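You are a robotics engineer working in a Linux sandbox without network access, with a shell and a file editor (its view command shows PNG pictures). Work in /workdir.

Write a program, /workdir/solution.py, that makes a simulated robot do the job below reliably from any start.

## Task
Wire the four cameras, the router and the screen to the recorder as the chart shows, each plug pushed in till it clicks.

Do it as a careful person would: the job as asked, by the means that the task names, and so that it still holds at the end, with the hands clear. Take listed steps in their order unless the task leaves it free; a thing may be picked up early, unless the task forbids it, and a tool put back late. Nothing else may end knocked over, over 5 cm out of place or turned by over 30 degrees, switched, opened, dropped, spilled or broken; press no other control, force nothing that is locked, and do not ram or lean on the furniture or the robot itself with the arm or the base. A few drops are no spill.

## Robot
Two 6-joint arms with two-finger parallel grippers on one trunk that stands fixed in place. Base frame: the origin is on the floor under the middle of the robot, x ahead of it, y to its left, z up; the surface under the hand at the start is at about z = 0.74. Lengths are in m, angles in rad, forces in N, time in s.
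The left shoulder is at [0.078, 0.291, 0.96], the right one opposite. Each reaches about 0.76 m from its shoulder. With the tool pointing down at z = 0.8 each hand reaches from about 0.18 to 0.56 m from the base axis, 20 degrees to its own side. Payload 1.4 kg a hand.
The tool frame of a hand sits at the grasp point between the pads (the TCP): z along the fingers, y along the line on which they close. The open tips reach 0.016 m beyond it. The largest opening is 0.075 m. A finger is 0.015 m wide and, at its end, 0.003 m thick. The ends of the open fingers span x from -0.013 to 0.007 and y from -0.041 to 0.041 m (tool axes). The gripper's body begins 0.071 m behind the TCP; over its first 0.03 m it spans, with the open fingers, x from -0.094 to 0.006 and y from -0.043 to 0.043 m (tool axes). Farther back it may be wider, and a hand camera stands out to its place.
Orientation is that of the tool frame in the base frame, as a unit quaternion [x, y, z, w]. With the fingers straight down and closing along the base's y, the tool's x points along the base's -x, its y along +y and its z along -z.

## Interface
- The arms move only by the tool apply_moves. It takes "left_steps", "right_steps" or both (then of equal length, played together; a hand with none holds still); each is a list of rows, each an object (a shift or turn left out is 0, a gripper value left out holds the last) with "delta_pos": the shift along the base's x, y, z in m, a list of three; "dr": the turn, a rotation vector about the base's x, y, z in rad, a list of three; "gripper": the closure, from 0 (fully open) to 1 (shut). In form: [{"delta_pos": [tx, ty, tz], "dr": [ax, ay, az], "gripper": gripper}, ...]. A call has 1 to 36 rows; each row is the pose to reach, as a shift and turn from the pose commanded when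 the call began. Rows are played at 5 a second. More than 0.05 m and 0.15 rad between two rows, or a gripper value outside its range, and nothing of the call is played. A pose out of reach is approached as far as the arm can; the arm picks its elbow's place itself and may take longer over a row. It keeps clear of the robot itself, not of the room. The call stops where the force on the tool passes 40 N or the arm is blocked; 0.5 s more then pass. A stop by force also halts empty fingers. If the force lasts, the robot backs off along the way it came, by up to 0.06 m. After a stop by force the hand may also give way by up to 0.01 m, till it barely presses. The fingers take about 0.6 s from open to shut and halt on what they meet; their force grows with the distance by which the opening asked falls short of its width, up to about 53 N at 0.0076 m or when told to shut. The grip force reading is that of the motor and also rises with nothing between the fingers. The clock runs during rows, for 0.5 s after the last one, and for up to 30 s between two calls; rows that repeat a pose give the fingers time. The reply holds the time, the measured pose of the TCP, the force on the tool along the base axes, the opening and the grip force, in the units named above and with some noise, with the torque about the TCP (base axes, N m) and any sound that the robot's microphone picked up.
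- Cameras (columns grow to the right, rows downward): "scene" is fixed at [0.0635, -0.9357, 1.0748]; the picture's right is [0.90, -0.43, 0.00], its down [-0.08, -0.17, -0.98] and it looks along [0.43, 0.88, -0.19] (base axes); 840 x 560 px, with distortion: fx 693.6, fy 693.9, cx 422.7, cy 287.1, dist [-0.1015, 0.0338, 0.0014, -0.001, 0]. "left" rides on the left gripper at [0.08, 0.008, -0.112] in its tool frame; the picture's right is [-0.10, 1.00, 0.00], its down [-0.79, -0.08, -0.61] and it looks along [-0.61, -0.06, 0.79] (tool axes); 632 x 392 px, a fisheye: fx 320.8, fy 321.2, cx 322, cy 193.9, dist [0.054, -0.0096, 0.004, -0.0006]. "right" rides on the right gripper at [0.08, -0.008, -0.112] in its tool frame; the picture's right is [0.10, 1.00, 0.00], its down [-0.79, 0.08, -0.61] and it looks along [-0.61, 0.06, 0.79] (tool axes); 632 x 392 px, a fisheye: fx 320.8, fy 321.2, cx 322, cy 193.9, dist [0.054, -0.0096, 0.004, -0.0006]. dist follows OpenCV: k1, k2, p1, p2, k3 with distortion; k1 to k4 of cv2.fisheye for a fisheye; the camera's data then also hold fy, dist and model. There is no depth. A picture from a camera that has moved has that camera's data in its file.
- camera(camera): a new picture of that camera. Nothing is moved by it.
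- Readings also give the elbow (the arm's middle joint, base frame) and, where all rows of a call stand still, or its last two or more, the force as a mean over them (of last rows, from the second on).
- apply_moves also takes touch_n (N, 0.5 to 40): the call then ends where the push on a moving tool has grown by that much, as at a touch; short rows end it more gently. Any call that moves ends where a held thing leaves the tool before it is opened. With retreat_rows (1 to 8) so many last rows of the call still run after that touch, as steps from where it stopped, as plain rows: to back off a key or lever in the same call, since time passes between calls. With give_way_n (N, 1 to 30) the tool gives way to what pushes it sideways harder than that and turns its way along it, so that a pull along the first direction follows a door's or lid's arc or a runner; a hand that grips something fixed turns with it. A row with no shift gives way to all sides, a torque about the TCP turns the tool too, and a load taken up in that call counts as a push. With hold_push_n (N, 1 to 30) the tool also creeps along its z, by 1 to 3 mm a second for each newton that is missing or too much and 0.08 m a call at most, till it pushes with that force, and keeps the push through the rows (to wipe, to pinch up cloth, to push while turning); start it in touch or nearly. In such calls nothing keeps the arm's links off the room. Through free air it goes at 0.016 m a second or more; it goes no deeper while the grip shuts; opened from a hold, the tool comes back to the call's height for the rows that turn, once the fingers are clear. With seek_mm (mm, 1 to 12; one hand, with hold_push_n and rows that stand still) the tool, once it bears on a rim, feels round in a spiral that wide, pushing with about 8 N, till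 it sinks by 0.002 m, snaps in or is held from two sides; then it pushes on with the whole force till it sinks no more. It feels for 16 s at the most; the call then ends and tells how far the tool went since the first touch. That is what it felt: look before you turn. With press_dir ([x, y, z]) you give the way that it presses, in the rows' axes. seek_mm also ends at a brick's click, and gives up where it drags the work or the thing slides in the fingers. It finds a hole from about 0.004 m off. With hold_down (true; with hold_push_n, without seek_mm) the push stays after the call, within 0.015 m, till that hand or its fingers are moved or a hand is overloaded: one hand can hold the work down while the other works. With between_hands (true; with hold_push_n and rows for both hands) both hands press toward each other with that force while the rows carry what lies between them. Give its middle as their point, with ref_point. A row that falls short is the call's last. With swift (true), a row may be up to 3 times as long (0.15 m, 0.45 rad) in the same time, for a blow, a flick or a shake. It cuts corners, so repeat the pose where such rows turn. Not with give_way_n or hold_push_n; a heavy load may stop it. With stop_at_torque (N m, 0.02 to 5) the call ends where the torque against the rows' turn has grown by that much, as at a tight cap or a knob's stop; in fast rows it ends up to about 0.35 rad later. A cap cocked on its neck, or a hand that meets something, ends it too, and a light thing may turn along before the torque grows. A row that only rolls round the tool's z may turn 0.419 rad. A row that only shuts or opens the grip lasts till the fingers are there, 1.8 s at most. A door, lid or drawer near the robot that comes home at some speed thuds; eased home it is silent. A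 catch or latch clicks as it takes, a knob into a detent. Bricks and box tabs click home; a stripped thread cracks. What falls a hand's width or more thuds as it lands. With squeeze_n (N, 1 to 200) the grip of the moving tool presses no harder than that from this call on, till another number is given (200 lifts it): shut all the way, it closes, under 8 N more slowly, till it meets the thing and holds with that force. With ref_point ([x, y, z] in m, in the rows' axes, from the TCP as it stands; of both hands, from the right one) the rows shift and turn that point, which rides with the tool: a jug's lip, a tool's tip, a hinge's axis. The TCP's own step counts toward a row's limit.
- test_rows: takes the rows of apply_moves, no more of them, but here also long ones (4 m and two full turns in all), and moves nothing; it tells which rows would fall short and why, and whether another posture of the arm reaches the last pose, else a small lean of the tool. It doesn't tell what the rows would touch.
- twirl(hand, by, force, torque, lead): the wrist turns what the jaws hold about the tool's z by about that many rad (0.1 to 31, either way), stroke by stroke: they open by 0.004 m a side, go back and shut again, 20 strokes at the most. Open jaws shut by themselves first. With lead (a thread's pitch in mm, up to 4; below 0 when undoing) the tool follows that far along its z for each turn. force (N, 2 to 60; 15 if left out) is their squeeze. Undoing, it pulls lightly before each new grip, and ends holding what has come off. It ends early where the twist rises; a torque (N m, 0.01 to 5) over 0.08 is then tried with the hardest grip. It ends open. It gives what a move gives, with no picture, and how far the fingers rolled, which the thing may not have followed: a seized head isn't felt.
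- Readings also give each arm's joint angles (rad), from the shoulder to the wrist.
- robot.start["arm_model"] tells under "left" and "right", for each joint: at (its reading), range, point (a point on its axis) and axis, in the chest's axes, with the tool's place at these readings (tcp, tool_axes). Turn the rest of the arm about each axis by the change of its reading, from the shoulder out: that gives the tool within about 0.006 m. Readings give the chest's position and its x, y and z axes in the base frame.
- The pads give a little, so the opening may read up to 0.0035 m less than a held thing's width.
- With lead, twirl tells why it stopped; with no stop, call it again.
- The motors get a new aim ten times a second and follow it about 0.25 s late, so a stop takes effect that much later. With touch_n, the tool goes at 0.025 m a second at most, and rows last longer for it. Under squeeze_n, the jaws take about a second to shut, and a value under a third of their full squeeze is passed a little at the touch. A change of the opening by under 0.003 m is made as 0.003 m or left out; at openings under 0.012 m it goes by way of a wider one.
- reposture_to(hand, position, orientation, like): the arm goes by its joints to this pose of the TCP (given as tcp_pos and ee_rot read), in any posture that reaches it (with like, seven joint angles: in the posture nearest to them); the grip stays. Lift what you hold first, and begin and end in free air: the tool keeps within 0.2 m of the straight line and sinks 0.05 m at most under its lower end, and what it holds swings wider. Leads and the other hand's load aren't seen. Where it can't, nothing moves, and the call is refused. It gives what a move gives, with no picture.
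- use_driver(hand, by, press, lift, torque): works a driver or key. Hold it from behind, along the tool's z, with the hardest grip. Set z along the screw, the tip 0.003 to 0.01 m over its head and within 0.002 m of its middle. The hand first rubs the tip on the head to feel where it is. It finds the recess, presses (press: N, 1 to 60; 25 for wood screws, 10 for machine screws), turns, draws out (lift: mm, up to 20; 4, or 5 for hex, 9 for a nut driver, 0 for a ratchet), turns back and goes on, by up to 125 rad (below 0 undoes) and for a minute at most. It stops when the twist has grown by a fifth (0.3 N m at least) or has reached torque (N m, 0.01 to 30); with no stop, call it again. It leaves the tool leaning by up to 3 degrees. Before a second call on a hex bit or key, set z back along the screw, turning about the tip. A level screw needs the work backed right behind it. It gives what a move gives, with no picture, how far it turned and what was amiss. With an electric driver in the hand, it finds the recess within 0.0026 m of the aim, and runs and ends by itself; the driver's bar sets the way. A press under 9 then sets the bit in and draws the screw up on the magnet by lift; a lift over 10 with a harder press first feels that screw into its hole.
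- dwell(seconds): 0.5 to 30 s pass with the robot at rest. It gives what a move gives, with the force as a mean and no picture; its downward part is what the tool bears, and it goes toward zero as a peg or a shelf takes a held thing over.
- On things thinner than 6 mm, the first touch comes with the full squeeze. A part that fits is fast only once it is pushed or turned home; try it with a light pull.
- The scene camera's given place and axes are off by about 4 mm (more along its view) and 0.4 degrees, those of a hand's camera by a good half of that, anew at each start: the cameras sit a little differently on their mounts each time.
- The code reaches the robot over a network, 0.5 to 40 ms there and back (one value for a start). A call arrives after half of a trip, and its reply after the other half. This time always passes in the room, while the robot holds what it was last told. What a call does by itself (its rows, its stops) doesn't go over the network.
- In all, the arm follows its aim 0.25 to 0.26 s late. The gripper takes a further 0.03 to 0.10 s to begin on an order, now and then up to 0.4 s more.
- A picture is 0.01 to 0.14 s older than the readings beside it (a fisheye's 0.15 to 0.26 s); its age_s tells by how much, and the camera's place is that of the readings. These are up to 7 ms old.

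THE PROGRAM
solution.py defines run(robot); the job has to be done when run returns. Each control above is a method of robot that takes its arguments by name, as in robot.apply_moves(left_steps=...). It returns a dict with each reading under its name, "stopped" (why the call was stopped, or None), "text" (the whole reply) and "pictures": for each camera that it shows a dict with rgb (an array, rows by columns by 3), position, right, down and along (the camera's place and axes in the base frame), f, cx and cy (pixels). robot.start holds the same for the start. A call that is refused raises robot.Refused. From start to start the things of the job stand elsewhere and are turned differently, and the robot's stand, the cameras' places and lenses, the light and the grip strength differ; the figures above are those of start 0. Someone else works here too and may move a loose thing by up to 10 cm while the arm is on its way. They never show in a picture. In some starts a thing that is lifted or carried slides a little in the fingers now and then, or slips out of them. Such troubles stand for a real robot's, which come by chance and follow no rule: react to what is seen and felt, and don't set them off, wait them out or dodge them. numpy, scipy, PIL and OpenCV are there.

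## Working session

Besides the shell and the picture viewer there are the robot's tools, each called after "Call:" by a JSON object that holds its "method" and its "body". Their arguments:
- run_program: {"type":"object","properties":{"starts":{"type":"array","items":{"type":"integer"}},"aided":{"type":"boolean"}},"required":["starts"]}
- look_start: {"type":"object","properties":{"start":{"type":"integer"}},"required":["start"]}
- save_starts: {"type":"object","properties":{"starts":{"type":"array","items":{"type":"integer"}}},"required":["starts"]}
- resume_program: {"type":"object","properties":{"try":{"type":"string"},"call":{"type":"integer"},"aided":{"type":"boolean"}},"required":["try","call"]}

Start 0 reads:
t: 0.0
left_tcp_pos: [0.2926, 0.159, 0.9869]
left_ee_rot: [0.002, 1.0, -0.003, -0.004]
left_ft_force: [-0.8, 0.8, 1.0]
left_wrist_torque: [-0.01, 0.0, 0.0]
left_width: 0.075
left_grasp_force: 0.1
left_joint angles: [0.466, 0.148, 0.0, 1.641, 1.356, 1.562, 0.464]
left_elbow: [0.1131, 0.273, 1.2209]
right_tcp_pos: [0.297, -0.1501, 0.9871]
right_ee_rot: [-0.002, 1.0, 0.004, -0.001]
right_ft_force: [-0.9, -0.3, -0.2]
right_wrist_torque: [-0.01, -0.01, 0.03]
right_width: 0.075
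right_grasp_force: 0.1
right_joint angles: [0.487, 0.175, 0.0, 1.607, 1.356, 1.562, 0.483]
right_elbow: [0.118, -0.2691, 1.2201]
chest position: [0.0, 0.0, 0.9601]
chest axes: [[1.0, -0.0004, 0.0], [0.0004, 1.0, 0.0], [0.0, 0.0, 1.0]]
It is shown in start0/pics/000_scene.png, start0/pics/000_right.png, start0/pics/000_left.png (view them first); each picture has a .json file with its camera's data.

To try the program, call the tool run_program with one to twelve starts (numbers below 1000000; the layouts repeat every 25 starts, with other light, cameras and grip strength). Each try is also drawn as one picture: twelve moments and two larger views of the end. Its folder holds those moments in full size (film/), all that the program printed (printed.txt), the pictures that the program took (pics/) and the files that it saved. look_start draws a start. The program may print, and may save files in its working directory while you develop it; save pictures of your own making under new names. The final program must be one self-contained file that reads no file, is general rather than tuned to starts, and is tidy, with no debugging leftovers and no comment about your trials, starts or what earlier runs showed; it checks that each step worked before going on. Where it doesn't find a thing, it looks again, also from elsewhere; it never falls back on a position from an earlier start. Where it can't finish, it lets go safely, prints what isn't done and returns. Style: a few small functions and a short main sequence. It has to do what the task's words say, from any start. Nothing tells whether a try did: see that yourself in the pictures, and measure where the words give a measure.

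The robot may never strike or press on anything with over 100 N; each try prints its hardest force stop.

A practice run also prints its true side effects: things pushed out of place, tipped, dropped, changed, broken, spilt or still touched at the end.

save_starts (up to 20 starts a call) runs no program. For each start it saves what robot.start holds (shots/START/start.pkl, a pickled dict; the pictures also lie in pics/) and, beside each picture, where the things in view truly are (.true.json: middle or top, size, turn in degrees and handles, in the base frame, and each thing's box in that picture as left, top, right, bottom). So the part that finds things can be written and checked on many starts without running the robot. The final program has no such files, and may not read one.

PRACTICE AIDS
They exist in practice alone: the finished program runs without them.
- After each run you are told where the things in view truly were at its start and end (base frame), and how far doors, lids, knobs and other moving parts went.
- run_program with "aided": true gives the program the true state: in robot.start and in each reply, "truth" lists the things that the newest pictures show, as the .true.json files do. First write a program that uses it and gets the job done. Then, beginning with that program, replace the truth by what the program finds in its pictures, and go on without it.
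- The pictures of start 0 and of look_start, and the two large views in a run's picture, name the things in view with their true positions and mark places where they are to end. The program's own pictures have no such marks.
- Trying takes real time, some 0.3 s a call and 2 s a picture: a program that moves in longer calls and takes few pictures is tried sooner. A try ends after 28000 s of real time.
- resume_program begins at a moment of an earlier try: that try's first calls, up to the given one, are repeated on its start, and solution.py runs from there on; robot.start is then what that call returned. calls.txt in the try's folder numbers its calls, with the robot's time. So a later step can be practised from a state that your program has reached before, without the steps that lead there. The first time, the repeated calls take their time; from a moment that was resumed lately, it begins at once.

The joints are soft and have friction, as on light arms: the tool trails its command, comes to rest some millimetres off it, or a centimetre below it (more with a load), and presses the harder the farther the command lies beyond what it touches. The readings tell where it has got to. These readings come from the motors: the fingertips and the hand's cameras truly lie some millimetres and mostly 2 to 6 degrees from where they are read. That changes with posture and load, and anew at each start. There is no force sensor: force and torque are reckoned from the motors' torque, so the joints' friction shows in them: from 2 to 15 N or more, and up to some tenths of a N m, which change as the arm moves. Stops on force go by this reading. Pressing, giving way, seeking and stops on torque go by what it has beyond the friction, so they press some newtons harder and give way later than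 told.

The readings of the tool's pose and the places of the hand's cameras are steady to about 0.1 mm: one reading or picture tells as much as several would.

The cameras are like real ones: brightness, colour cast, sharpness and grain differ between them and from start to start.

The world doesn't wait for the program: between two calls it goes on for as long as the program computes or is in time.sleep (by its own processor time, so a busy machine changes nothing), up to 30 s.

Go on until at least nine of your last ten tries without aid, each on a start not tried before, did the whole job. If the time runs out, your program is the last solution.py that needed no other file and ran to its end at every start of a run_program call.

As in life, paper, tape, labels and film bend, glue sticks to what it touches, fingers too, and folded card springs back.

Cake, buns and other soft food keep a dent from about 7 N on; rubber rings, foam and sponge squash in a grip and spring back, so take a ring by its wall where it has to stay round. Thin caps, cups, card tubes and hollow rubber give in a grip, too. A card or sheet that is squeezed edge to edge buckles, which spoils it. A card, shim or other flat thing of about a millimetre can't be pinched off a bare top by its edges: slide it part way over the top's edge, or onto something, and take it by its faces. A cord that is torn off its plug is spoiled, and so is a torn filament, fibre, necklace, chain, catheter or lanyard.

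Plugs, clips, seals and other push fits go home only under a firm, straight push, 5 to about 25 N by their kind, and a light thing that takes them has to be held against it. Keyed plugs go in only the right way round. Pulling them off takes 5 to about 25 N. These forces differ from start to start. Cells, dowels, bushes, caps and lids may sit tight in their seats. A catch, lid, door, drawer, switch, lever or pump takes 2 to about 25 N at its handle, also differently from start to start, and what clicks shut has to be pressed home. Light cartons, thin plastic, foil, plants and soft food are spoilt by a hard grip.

```bash
cd /workdir; ls -laR . | head -50; cat start0/pics/*.json; nproc; free -g; python3 -c "import cv2, scipy, numpy; print(cv2.__version__, scipy.__version__, numpy.__version__)"; pip list 2>/dev/null
```

```text
.:
total 16
drwxr-xr-x  4 agent agent 4096 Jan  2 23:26 .
drwxr-xr-x 22 root  root  4096 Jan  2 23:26 ..
drwxr-xr-x  2 agent agent 4096 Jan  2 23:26 pics
drwxr-xr-x  3 agent agent 4096 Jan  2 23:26 start0

./pics:
total 8
drwxr-xr-x 2 agent agent 4096 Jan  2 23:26 .
drwxr-xr-x 4 agent agent 4096 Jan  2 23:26 ..

./start0:
total 12
drwxr-xr-x 3 agent agent 4096 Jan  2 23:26 .
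drwxr-xr-x 4 agent agent 4096 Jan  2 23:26 ..
drwxr-xr-x 2 agent agent 4096 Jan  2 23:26 pics

./start0/pics:
total 1384
drwxr-xr-x 2 agent agent   4096 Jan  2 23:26 .
drwxr-xr-x 3 agent agent   4096 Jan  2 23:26 ..
-rw-r--r-- 1 agent agent    275 Jan  1  1970 000_left.json
-rw-r--r-- 1 agent agent 353405 Jan  1  1970 000_left.png
-rw-r--r-- 1 agent agent    269 Jan  1  1970 000_right.json
-rw-r--r-- 1 agent agent 363922 Jan  1  1970 000_right.png
-rw-r--r-- 1 agent agent    276 Jan  1  1970 000_scene.json
-rw-r--r-- 1 agent agent 673343 Jan  1  1970 000_scene.png
{"position": [0.2142, 0.1673, 1.0986], "right": [0.1013, 0.9949, -0.0087], "down": [0.7911, -0.0751, 0.6071], "along": [0.6032, -0.0683, -0.7946], "f": 320.8, "cx": 322.0, "cy": 193.9, "fy": 321.2, "dist": [0.054, -0.0096, 0.004, -0.0006], "model": "fisheye", "age_s": 0.186}{"position": [0.2186, -0.1593, 1.0995], "right": [-0.1, 0.995, 0.0077], "down": [0.7882, 0.0744, 0.611], "along": [0.6074, 0.0672, -0.7916], "f": 320.8, "cx": 322.0, "cy": 193.9, "fy": 321.2, "dist": [0.054, -0.0096, 0.004, -0.0006], "model": "fisheye", "age_s": 0.199}{"position": [0.0635, -0.9357, 1.0748], "right": [0.9006, -0.4347, 0.0], "down": [-0.0839, -0.1738, -0.9812], "along": [0.4266, 0.8836, -0.193], "f": 693.6, "cx": 422.7, "cy": 287.1, "fy": 693.9, "dist": [-0.1015, 0.0338, 0.0014, -0.001, 0], "model": "radial", "age_s": 0.119}2
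               total        used        free      shared  buff/cache   available
Mem:               3           0           3           0           0           3
Swap:              0           0           0
4.12.0 1.16.1 2.3.5
```

View /workdir/start0/pics/000_scene.png

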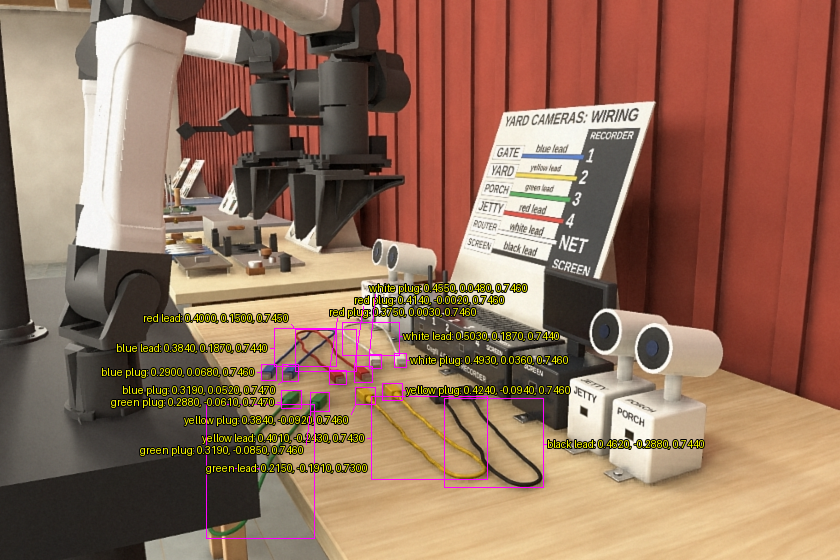

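View /workdir/start0/pics/000_right.png

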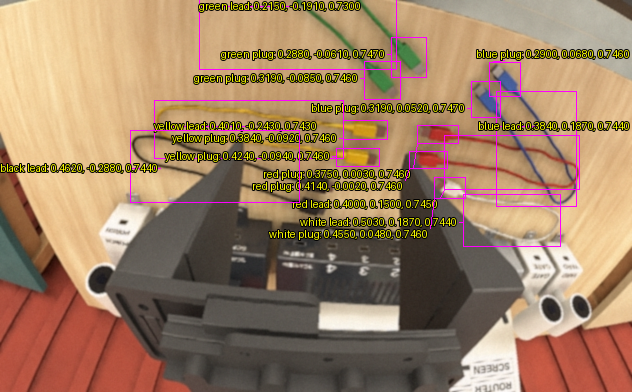

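View /workdir/start0/pics/000_left.png

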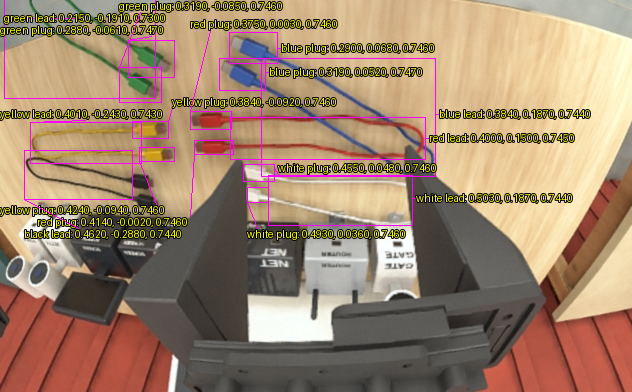

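Call:
{"method": "save_starts", "body": {"starts": [0,1,2,3,4,5,6,7,8,9,10,11]}}

```text
shots/0: start.pkl, pics/000_scene.true.json, pics/000_right.true.json, pics/000_left.true.json
shots/1: start.pkl, pics/000_scene.true.json, pics/000_right.true.json, pics/000_left.true.json
shots/2: start.pkl, pics/000_scene.true.json, pics/000_right.true.json, pics/000_left.true.json
shots/3: start.pkl, pics/000_scene.true.json, pics/000_right.true.json, pics/000_left.true.json
shots/4: start.pkl, pics/000_scene.true.json, pics/000_right.true.json, pics/000_left.true.json
shots/5: start.pkl, pics/000_scene.true.json, pics/000_right.true.json, pics/000_left.true.json
shots/6: start.pkl, pics/000_scene.true.json, pics/000_right.true.json, pics/000_left.true.json
shots/7: start.pkl, pics/000_scene.true.json, pics/000_right.true.json, pics/000_left.true.json
shots/8: start.pkl, pics/000_scene.true.json, pics/000_right.true.json, pics/000_left.true.json
shots/9: start.pkl, pics/000_scene.true.json, pics/000_right.true.json, pics/000_left.true.json
shots/10: start.pkl, pics/000_scene.true.json, pics/000_right.true.json, pics/000_left.true.json
shots/11: start.pkl, pics/000_scene.true.json, pics/000_right.true.json, pics/000_left.true.json
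```

```bash
cd /workdir; ls -R shots/0; cat shots/0/pics/000_scene.true.json; echo; python3 -c "
import pickle
d=pickle.load(open('shots/0/start.pkl','rb'))
for k,v in d.items():
    if k!='pictures': print(k,':',v)
for k,v in d['pictures'].items():
    print(k,{a:(b if a!='rgb' else b.shape) for a,b in v.items()})
"
```

```text
shots/0:
pics
start.pkl

shots/0/pics:
000_left.json
000_left.png
000_left.true.json
000_right.json
000_right.png
000_right.true.json
000_scene.json
000_scene.png
000_scene.true.json
{"time_s": 0.0, "things": [{"name": "blue lead", "centre": [0.384, 0.187, 0.744], "corners": [[0.332, 0.073, 0.747], [0.461, 0.267, 0.742], [0.432, 0.288, 0.742], [0.301, 0.09, 0.746]], "top_z": 0.747, "box": [274, 328, 336, 366]}, {"name": "blue plug", "centre": [0.29, 0.068, 0.746], "size": [0.016, 0.013, 0.053], "yaw": 152.0, "tilt": 90, "foot_top_z": [0.74, 0.753], "box": [261, 364, 276, 380]}, {"name": "blue plug", "centre": [0.319, 0.052, 0.747], "size": [0.016, 0.013, 0.053], "yaw": 147.0, "tilt": 89, "foot_top_z": [0.74, 0.754], "box": [282, 364, 298, 381]}, {"name": "yellow lead", "centre": [0.401, -0.243, 0.743], "corners": [[0.387, -0.35, 0.742], [0.418, -0.351, 0.742], [0.423, -0.119, 0.746], [0.384, -0.116, 0.746]], "top_z": 0.746, "box": [371, 396, 487, 479]}, {"name": "yellow plug", "centre": [0.384, -0.092, 0.746], "size": [0.016, 0.013, 0.053], "yaw": 0.0, "tilt": 90, "foot_top_z": [0.74, 0.753], "box": [355, 387, 375, 404]}, {"name": "yellow plug", "centre": [0.424, -0.094, 0.746], "size": [0.016, 0.013, 0.053], "yaw": -2.0, "tilt": 90, "foot_top_z": [0.74, 0.753], "box": [382, 383, 402, 400]}, {"name": "green lead", "centre": [0.215, -0.191, 0.73], "corners": [[0.17, -0.284, 0.704], [0.304, -0.104, 0.746], [0.273, -0.08, 0.747], [0.144, -0.268, 0.697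]], "top_z": 0.747, "box": [206, 404, 314, 538]}, {"name": "green plug", "centre": [0.288, -0.061, 0.747], "size": [0.016, 0.013, 0.053], "yaw": -37.0, "tilt": 89, "foot_top_z": [0.74, 0.754], "box": [281, 390, 301, 408]}, {"name": "green plug", "centre": [0.319, -0.085, 0.746], "size": [0.016, 0.013, 0.053], "yaw": -38.0, "tilt": 90, "foot_top_z": [0.74, 0.753], "box": [310, 392, 329, 411]}, {"name": "red lead", "centre": [0.4, 0.15, 0.745], "corners": [[0.414, 0.023, 0.746], [0.418, 0.263, 0.748], [0.392, 0.263, 0.748], [0.376, 0.027, 0.746]], "top_z": 0.748, "box": [295, 329, 356, 371]}, {"name": "red plug", "centre": [0.375, 0.003, 0.746], "size": [0.016, 0.013, 0.053], "yaw": 179.0, "tilt": 90, "foot_top_z": [0.74, 0.753], "box": [329, 370, 346, 384]}, {"name": "red plug", "centre": [0.414, -0.002, 0.746], "size": [0.016, 0.013, 0.053], "yaw": 179.0, "tilt": 90, "foot_top_z": [0.74, 0.753], "box": [354, 366, 372, 382]}, {"name": "white lead", "centre": [0.503, 0.187, 0.744], "corners": [[0.501, 0.06, 0.746], [0.54, 0.285, 0.744], [0.495, 0.293, 0.742], [0.462, 0.072, 0.746]], "top_z": 0.746, "box": [342, 322, 399, 355]}, {"name": "white plug", "centre": [0.455, 0.048, 0.746], "size": [0.016, 0.013, 0.053], "yaw": 163.0, "tilt": 90, "foot_top_z": [0.74, 0.753], "box": [369, 354, 381, 368]}, {"name": "white plug", "centre": [0.493, 0.036, 0.746], "size": [0.016, 0.013, 0.053], "yaw": 163.0, "tilt": 90, "foot_top_z": [0.74, 0.753], "box": [394, 353, 406, 367]}, {"name": "black lead", "centre": [0.462, -0.288, 0.744], "corners": [[0.455, -0.398, 0.743], [0.507, -0.169, 0.747], [0.469, -0.163, 0.746], [0.427, -0.394, 0.745]], "top_z": 0.747, "box": [444, 398, 543, 487]}]}
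stopped : None
text : t: 0.0
left_tcp_pos: [0.2926, 0.159, 0.9869]
left_ee_rot: [0.002, 1.0, -0.003, -0.004]
left_ft_force: [-0.8, 0.8, 1.0]
left_wrist_torque: [-0.01, 0.0, 0.0]
left_width: 0.075
left_grasp_force: 0.1
left_joint angles: [0.466, 0.148, 0.0, 1.641, 1.356, 1.562, 0.464]
left_elbow: [0.1131, 0.273, 1.2209]
right_tcp_pos: [0.297, -0.1501, 0.9871]
right_ee_rot: [-0.002, 1.0, 0.004, -0.001]
right_ft_force: [-0.9, -0.3, -0.2]
right_wrist_torque: [-0.01, -0.01, 0.03]
right_width: 0.075
right_grasp_force: 0.1
right_joint angles: [0.487, 0.175, 0.0, 1.607, 1.356, 1.562, 0.483]
right_elbow: [0.118, -0.2691, 1.2201]
chest position: [0.0, 0.0, 0.9601]
chest axes: [[1.0, -0.0004, 0.0], [0.0004, 1.0, 0.0], [0.0, 0.0, 1.0]]
t : 0.0
left_tcp_pos : [0.2926, 0.159, 0.9869]
left_ee_rot : [0.002, 1.0, -0.003, -0.004]
left_ft_force : [-0.8, 0.8, 1.0]
left_wrist_torque : [-0.01, 0.0, 0.0]
left_width : 0.075
left_grasp_force : 0.1
left_joint angles : [0.466, 0.148, 0.0, 1.641, 1.356, 1.562, 0.464]
left_elbow : [0.1131, 0.273, 1.2209]
right_tcp_pos : [0.297, -0.1501, 0.9871]
right_ee_rot : [-0.002, 1.0, 0.004, -0.001]
right_ft_force : [-0.9, -0.3, -0.2]
right_wrist_torque : [-0.01, -0.01, 0.03]
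right_width : 0.075
right_grasp_force : 0.1
right_joint angles : [0.487, 0.175, 0.0, 1.607, 1.356, 1.562, 0.483]
right_elbow : [0.118, -0.2691, 1.2201]
chest position : [0.0, 0.0, 0.9601]
chest axes : [[1.0, -0.0004, 0.0], [0.0004, 1.0, 0.0], [0.0, 0.0, 1.0]]
arm_model : {'left': {'at': [0.46635, 0.148, 0.0, 1.63991, 1.35699, 1.56207, 0.46426], 'range': [[-2.58309, 3.01942], [-1.53589, 2.05949], [0.0, 0.0], [0.03491, 3.05433], [-1.53589, 1.53589], [0.03491, 3.10669], [-2.05949, 2.05949]], 'point': [[0.06, 0.3, -0.0409], [0.0779, 0.291, 0.0], [0.0779, 0.291, 0.0], [0.1126, 0.2735, 0.2611], [0.3378, 0.1601, 0.2669], [0.3729, 0.1425, 0.1928], [0.3374, 0.16, 0.1576]], 'axis': [[0.0, 0.0, -1.0], [0.4497, 0.8932, 0.0], [0.0, 0.0, 0.0], [0.4497, 0.8932, 0.0], [0.4497, 0.8932, 0.0], [0.8932, -0.4497, -0.0033], [0.0068, 0.0063, 1.0]], 'slides': [False, False, False, False, False, False, False], 'tcp': [0.2925, 0.1593, 0.0269], 'tool_axes': [[-1.0, 0.0022, 0.0068], [0.0022, 1.0, -0.0063], [-0.0068, -0.0063, -1.0]]}, 'right': {'at': [0.4866, 0.17471, 0.0, 1.60727, 1.35699, 1.56207, 0.48258], 'range': [[-2.58309, 3.01942], [-1.53589, 2.05949], [0.0, 0.0], [0.03491, 3.05433], [-1.53589, 1.53589], [0.03491, 3.10669], [-2.05949, 2.05949]], 'point': [[0.06, -0.3, -0.0409], [0.0777, -0.2906, 0.0], [0.0777, -0.2906, 0.0], [0.1182, -0.2692, 0.26], [0.3411, -0.1513, 0.2673], [0.3762, -0.1327, 0.1934], [0.3412, -0.1509, 0.158]], 'axis': [[0.0, 0.0, 1.0], [-0.4676, 0.884, 0.0], [0.0, 0.0, 0.0], [-0.4676, 0.884, 0.0], [-0.4676, 0.884, 0.0], [-0.884, -0.4676, -0.0027], [-0.0017, 0.009, -1.0]], 'slides': [False, False, False, False, False, False, False], 'tcp': [0.297, -0.1499, 0.0271], 'tool_axes': [[-1.0, -0.0039, 0.0017], [-0.0039, 1.0, 0.009], [-0.0017, 0.009, -1.0]]}}
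scene {'position': array([ 0.0635, -0.9357,  1.0748]), 'right': array([ 0.9006, -0.4347,  0.    ]), 'down': array([-0.0839, -0.1738, -0.9812]), 'along': array([ 0.4266,  0.8836, -0.193 ]), 'f': 693.6, 'cx': 422.7, 'cy': 287.1, 'fy': 693.9, 'dist': array([-0.1015,  0.0338,  0.0014, -0.001 ,  0.    ]), 'model': 'radial', 'age_s': 0.119, 'rgb': (560, 840, 3)}
right {'position': array([ 0.2186, -0.1593,  1.0995]), 'right': array([-0.1   ,  0.995 ,  0.0077]), 'down': array([0.7882, 0.0744, 0.611 ]), 'along': array([ 0.6074,  0.0672, -0.7916]), 'f': 320.8, 'cx': 322.0, 'cy': 193.9, 'fy': 321.2, 'dist': array([ 0.054 , -0.0096,  0.004 , -0.0006]), 'model': 'fisheye', 'age_s': 0.199, 'rgb': (392, 632, 3)}
left {'position': array([0.2142, 0.1673, 1.0986]), 'right': array([ 0.1013,  0.9949, -0.0087]), 'down': array([ 0.7911, -0.0751,  0.6071]), 'along': array([ 0.6032, -0.0683, -0.7946]), 'f': 320.8, 'cx': 322.0, 'cy': 193.9, 'fy': 321.2, 'dist': array([ 0.054 , -0.0096,  0.004 , -0.0006]), 'model': 'fisheye', 'age_s': 0.186, 'rgb': (392, 632, 3)}
```

Call:
{"method": "save_starts", "body": {"starts": [12,13,14,15,16,17,18,19,20,21,22,23,24]}}

```text
shots/12: start.pkl, pics/000_scene.true.json, pics/000_right.true.json, pics/000_left.true.json
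shots/13: start.pkl, pics/000_scene.true.json, pics/000_right.true.json, pics/000_left.true.json
shots/14: start.pkl, pics/000_scene.true.json, pics/000_right.true.json, pics/000_left.true.json
shots/15: start.pkl, pics/000_scene.true.json, pics/000_right.true.json, pics/000_left.true.json
shots/16: start.pkl, pics/000_scene.true.json, pics/000_right.true.json, pics/000_left.true.json
shots/17: start.pkl, pics/000_scene.true.json, pics/000_right.true.json, pics/000_left.true.json
shots/18: start.pkl, pics/000_scene.true.json, pics/000_right.true.json, pics/000_left.true.json
shots/19: start.pkl, pics/000_scene.true.json, pics/000_right.true.json, pics/000_left.true.json
shots/20: start.pkl, pics/000_scene.true.json, pics/000_right.true.json, pics/000_left.true.json
shots/21: start.pkl, pics/000_scene.true.json, pics/000_right.true.json, pics/000_left.true.json
shots/22: start.pkl, pics/000_scene.true.json, pics/000_right.true.json, pics/000_left.true.json
shots/23: start.pkl, pics/000_scene.true.json, pics/000_right.true.json, pics/000_left.true.json
shots/24: start.pkl, pics/000_scene.true.json, pics/000_right.true.json, pics/000_left.true.json
```

```bash
cd /workdir; mkdir -p tmp; python3 -c "
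import pickle,cv2,numpy as np
for part in range(3):
    ims=[]
    for s in range(part*9,min(25,part*9+9)):
        d=pickle.load(open(f'shots/{s}/start.pkl','rb'))
        im=d['pictures']['scene']['rgb'][:,:,::-1].copy()
        cv2.putText(im,str(s),(10,40),0,1.2,(0,255,0),2)
        ims.append(cv2.resize(im,(630,420),interpolation=cv2.INTER_AREA))
        p=d['pictures']['scene']; print(s,p['position'],p['along'],p['f'],p['rgb'].shape, d['left_tcp_pos'],d['right_tcp_pos'], d['pictures']['left']['f'],d['pictures']['left']['rgb'].shape,d['chest position'])
    while len(ims)<9: ims.append(ims[0]*0)
    cv2.imwrite(f'tmp/m{part}.png',np.vstack([np.hstack(ims[i*3:i*3+3]) for i in range(3)]))
"
```

```text
0 [ 0.0635 -0.9357  1.0748] [ 0.4266  0.8836 -0.193 ] 693.6 (560, 840, 3) [0.2926, 0.159, 0.9869] [0.297, -0.1501, 0.9871] 320.8 (392, 632, 3) [0.0, 0.0, 0.9601]
1 [ 0.1779 -0.8794  1.3565] [ 0.2609  0.8045 -0.5336] 620.7 (560, 840, 3) [0.3168, 0.1067, 0.9882] [0.3041, -0.1495, 0.9924] 320.8 (392, 632, 3) [0.0001, 0.0001, 0.9599]
2 [ 0.1414 -0.7898  1.424 ] [ 0.1687  0.7775 -0.6058] 584.0 (560, 840, 3) [0.3059, 0.1388, 0.9876] [0.3091, -0.1374, 0.9926] 320.8 (392, 632, 3) [0.0002, 0.0001, 0.9599]
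3 [ 0.1886 -0.9053  1.4397] [ 0.2503  0.7385 -0.626 ] 617.2 (560, 840, 3) [0.2723, 0.0027, 0.9894] [0.2887, -0.3376, 0.9868] 320.8 (392, 632, 3) [0.0002, 0.0001, 0.96]
4 [0.1914 0.759  1.1179] [ 0.269  -0.9267 -0.2623] 693.6 (560, 840, 3) [0.2708, 0.0437, 0.9881] [0.2774, -0.1853, 1.0147] 320.8 (392, 632, 3) [0.0, -0.0, 0.96]
5 [ 0.0085 -0.892   1.2122] [ 0.4223  0.8324 -0.3588] 693.6 (560, 840, 3) [0.2694, 0.0537, 0.9882] [0.2915, -0.1624, 0.9866] 320.8 (392, 632, 3) [-0.0001, 0.0001, 0.9599]
6 [ 0.0947 -1.0089  1.2177] [ 0.3746  0.854  -0.361 ] 693.6 (560, 840, 3) [0.2723, -0.0005, 0.989] [0.3282, -0.2599, 0.9873] 320.8 (392, 632, 3) [-0.0, 0.0, 0.96]
7 [ 0.1303 -0.7567  1.4135] [ 0.3518  0.7361 -0.5783] 625.7 (560, 840, 3) [0.3143, 0.1101, 0.9882] [0.2981, -0.1482, 1.0099] 320.8 (392, 632, 3) [-0.0, -0.0001, 0.96]
8 [0.2027 0.6557 1.0783] [ 0.2498 -0.9374 -0.2426] 654.9 (560, 840, 3) [0.2724, 0.0103, 0.9896] [0.2772, -0.2796, 0.9868] 320.8 (392, 632, 3) [-0.0001, -0.0002, 0.96]
9 [0.1127 0.7439 1.1204] [ 0.4005 -0.8744 -0.2739] 690.0 (560, 840, 3) [0.2962, 0.1484, 0.9872] [0.2887, -0.1674, 0.9867] 320.8 (392, 632, 3) [-0.0, 0.0001, 0.9599]
10 [ 0.0413 -0.7848  1.3444] [ 0.3327  0.7944 -0.5082] 655.6 (560, 840, 3) [0.3066, 0.1382, 0.9874] [0.306, -0.134, 0.9875] 320.8 (392, 632, 3) [-0.0002, -0.0, 0.9599]
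11 [-0.0206 -0.8537  1.2683] [ 0.41    0.8125 -0.4144] 693.6 (560, 840, 3) [0.2646, 0.0736, 0.9873] [0.2913, -0.1608, 1.0304] 320.8 (392, 632, 3) [0.0, 0.0001, 0.9599]
12 [0.0512 0.768  1.0783] [ 0.3475 -0.9063 -0.2407] 663.7 (560, 840, 3) [0.2936, 0.162, 1.0204] [0.2638, -0.0646, 1.0228] 320.8 (392, 632, 3) [-0.0, 0.0, 0.9599]
13 [ 0.2015 -0.7681  1.4212] [ 0.2504  0.7586 -0.6015] 603.0 (560, 840, 3) [0.3152, 0.116, 0.9872] [0.2934, -0.1584, 0.9876] 320.8 (392, 632, 3) [0.0, -0.0002, 0.9599]
14 [ 0.208  -0.8338  1.4141] [ 0.2454  0.7672 -0.5926] 612.2 (560, 840, 3) [0.2817, 0.435, 0.9858] [0.2989, -0.1456, 0.9872] 320.8 (392, 632, 3) [0.0, -0.0, 0.9601]
15 [ 0.1442 -0.9484  1.2571] [ 0.2933  0.8667 -0.4034] 693.6 (560, 840, 3) [0.2621, 0.0748, 0.9878] [0.3301, -0.2159, 0.9873] 320.8 (392, 632, 3) [0.0, 0.0001, 0.96]
16 [ 0.0628 -0.9354  1.2124] [ 0.4312  0.8309 -0.3518] 693.6 (560, 840, 3) [0.2716, 0.0358, 0.9885] [0.3192, -0.2321, 0.9871] 320.8 (392, 632, 3) [0.0, 0.0001, 0.9601]
17 [ 0.0275 -0.9817  1.0958] [ 0.3512  0.9105 -0.2184] 693.6 (560, 840, 3) [0.2702, 0.0471, 0.9881] [0.3239, -0.2248, 0.9875] 320.8 (392, 632, 3) [-0.0, -0.0001, 0.96]
18 [ 0.2318 -0.9092  1.1227] [ 0.2192  0.9368 -0.2728] 693.6 (560, 840, 3) [0.2572, 0.0877, 1.0263] [0.2984, -0.143, 0.9869] 320.8 (392, 632, 3) [-0.0001, 0.0001, 0.9599]
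19 [ 0.0985 -0.9244  1.3884] [ 0.3464  0.7844 -0.5145] 672.3 (560, 840, 3) [0.269, 0.0544, 0.988] [0.3006, -0.2539, 0.9873] 320.8 (392, 632, 3) [0.0001, 0.0, 0.9599]
20 [ 0.0959 -1.0541  1.0723] [ 0.3669  0.9091 -0.1973] 693.6 (560, 840, 3) [0.2727, 0.0303, 0.9884] [0.3157, -0.3236, 0.9875] 320.8 (392, 632, 3) [-0.0001, 0.0002, 0.96]
21 [ 0.2018 -0.7338  1.5405] [ 0.2688  0.6453 -0.7151] 617.4 (560, 840, 3) [0.263, 0.0818, 0.9872] [0.2867, -0.1711, 0.9875] 320.8 (392, 632, 3) [-0.0, -0.0001, 0.96]
22 [ 0.2812 -0.8203  1.3945] [ 0.1251  0.8042 -0.581 ] 588.8 (560, 840, 3) [0.2573, 0.0882, 1.0105] [0.3067, -0.1436, 0.9923] 320.8 (392, 632, 3) [-0.0001, 0.0001, 0.96]
23 [ 0.0741 -0.6979  1.4359] [ 0.3354  0.7403 -0.5826] 624.7 (560, 840, 3) [0.3059, 0.1309, 0.9877] [0.3134, -0.1072, 0.9863] 320.8 (392, 632, 3) [0.0, 0.0001, 0.9601]
24 [ 0.1586 -0.8874  1.3464] [ 0.1742  0.8258 -0.5364] 624.3 (560, 840, 3) [0.2661, 0.067, 0.9878] [0.3308, -0.2149, 0.987] 320.8 (392, 632, 3) [-0.0001, -0.0, 0.96]
```

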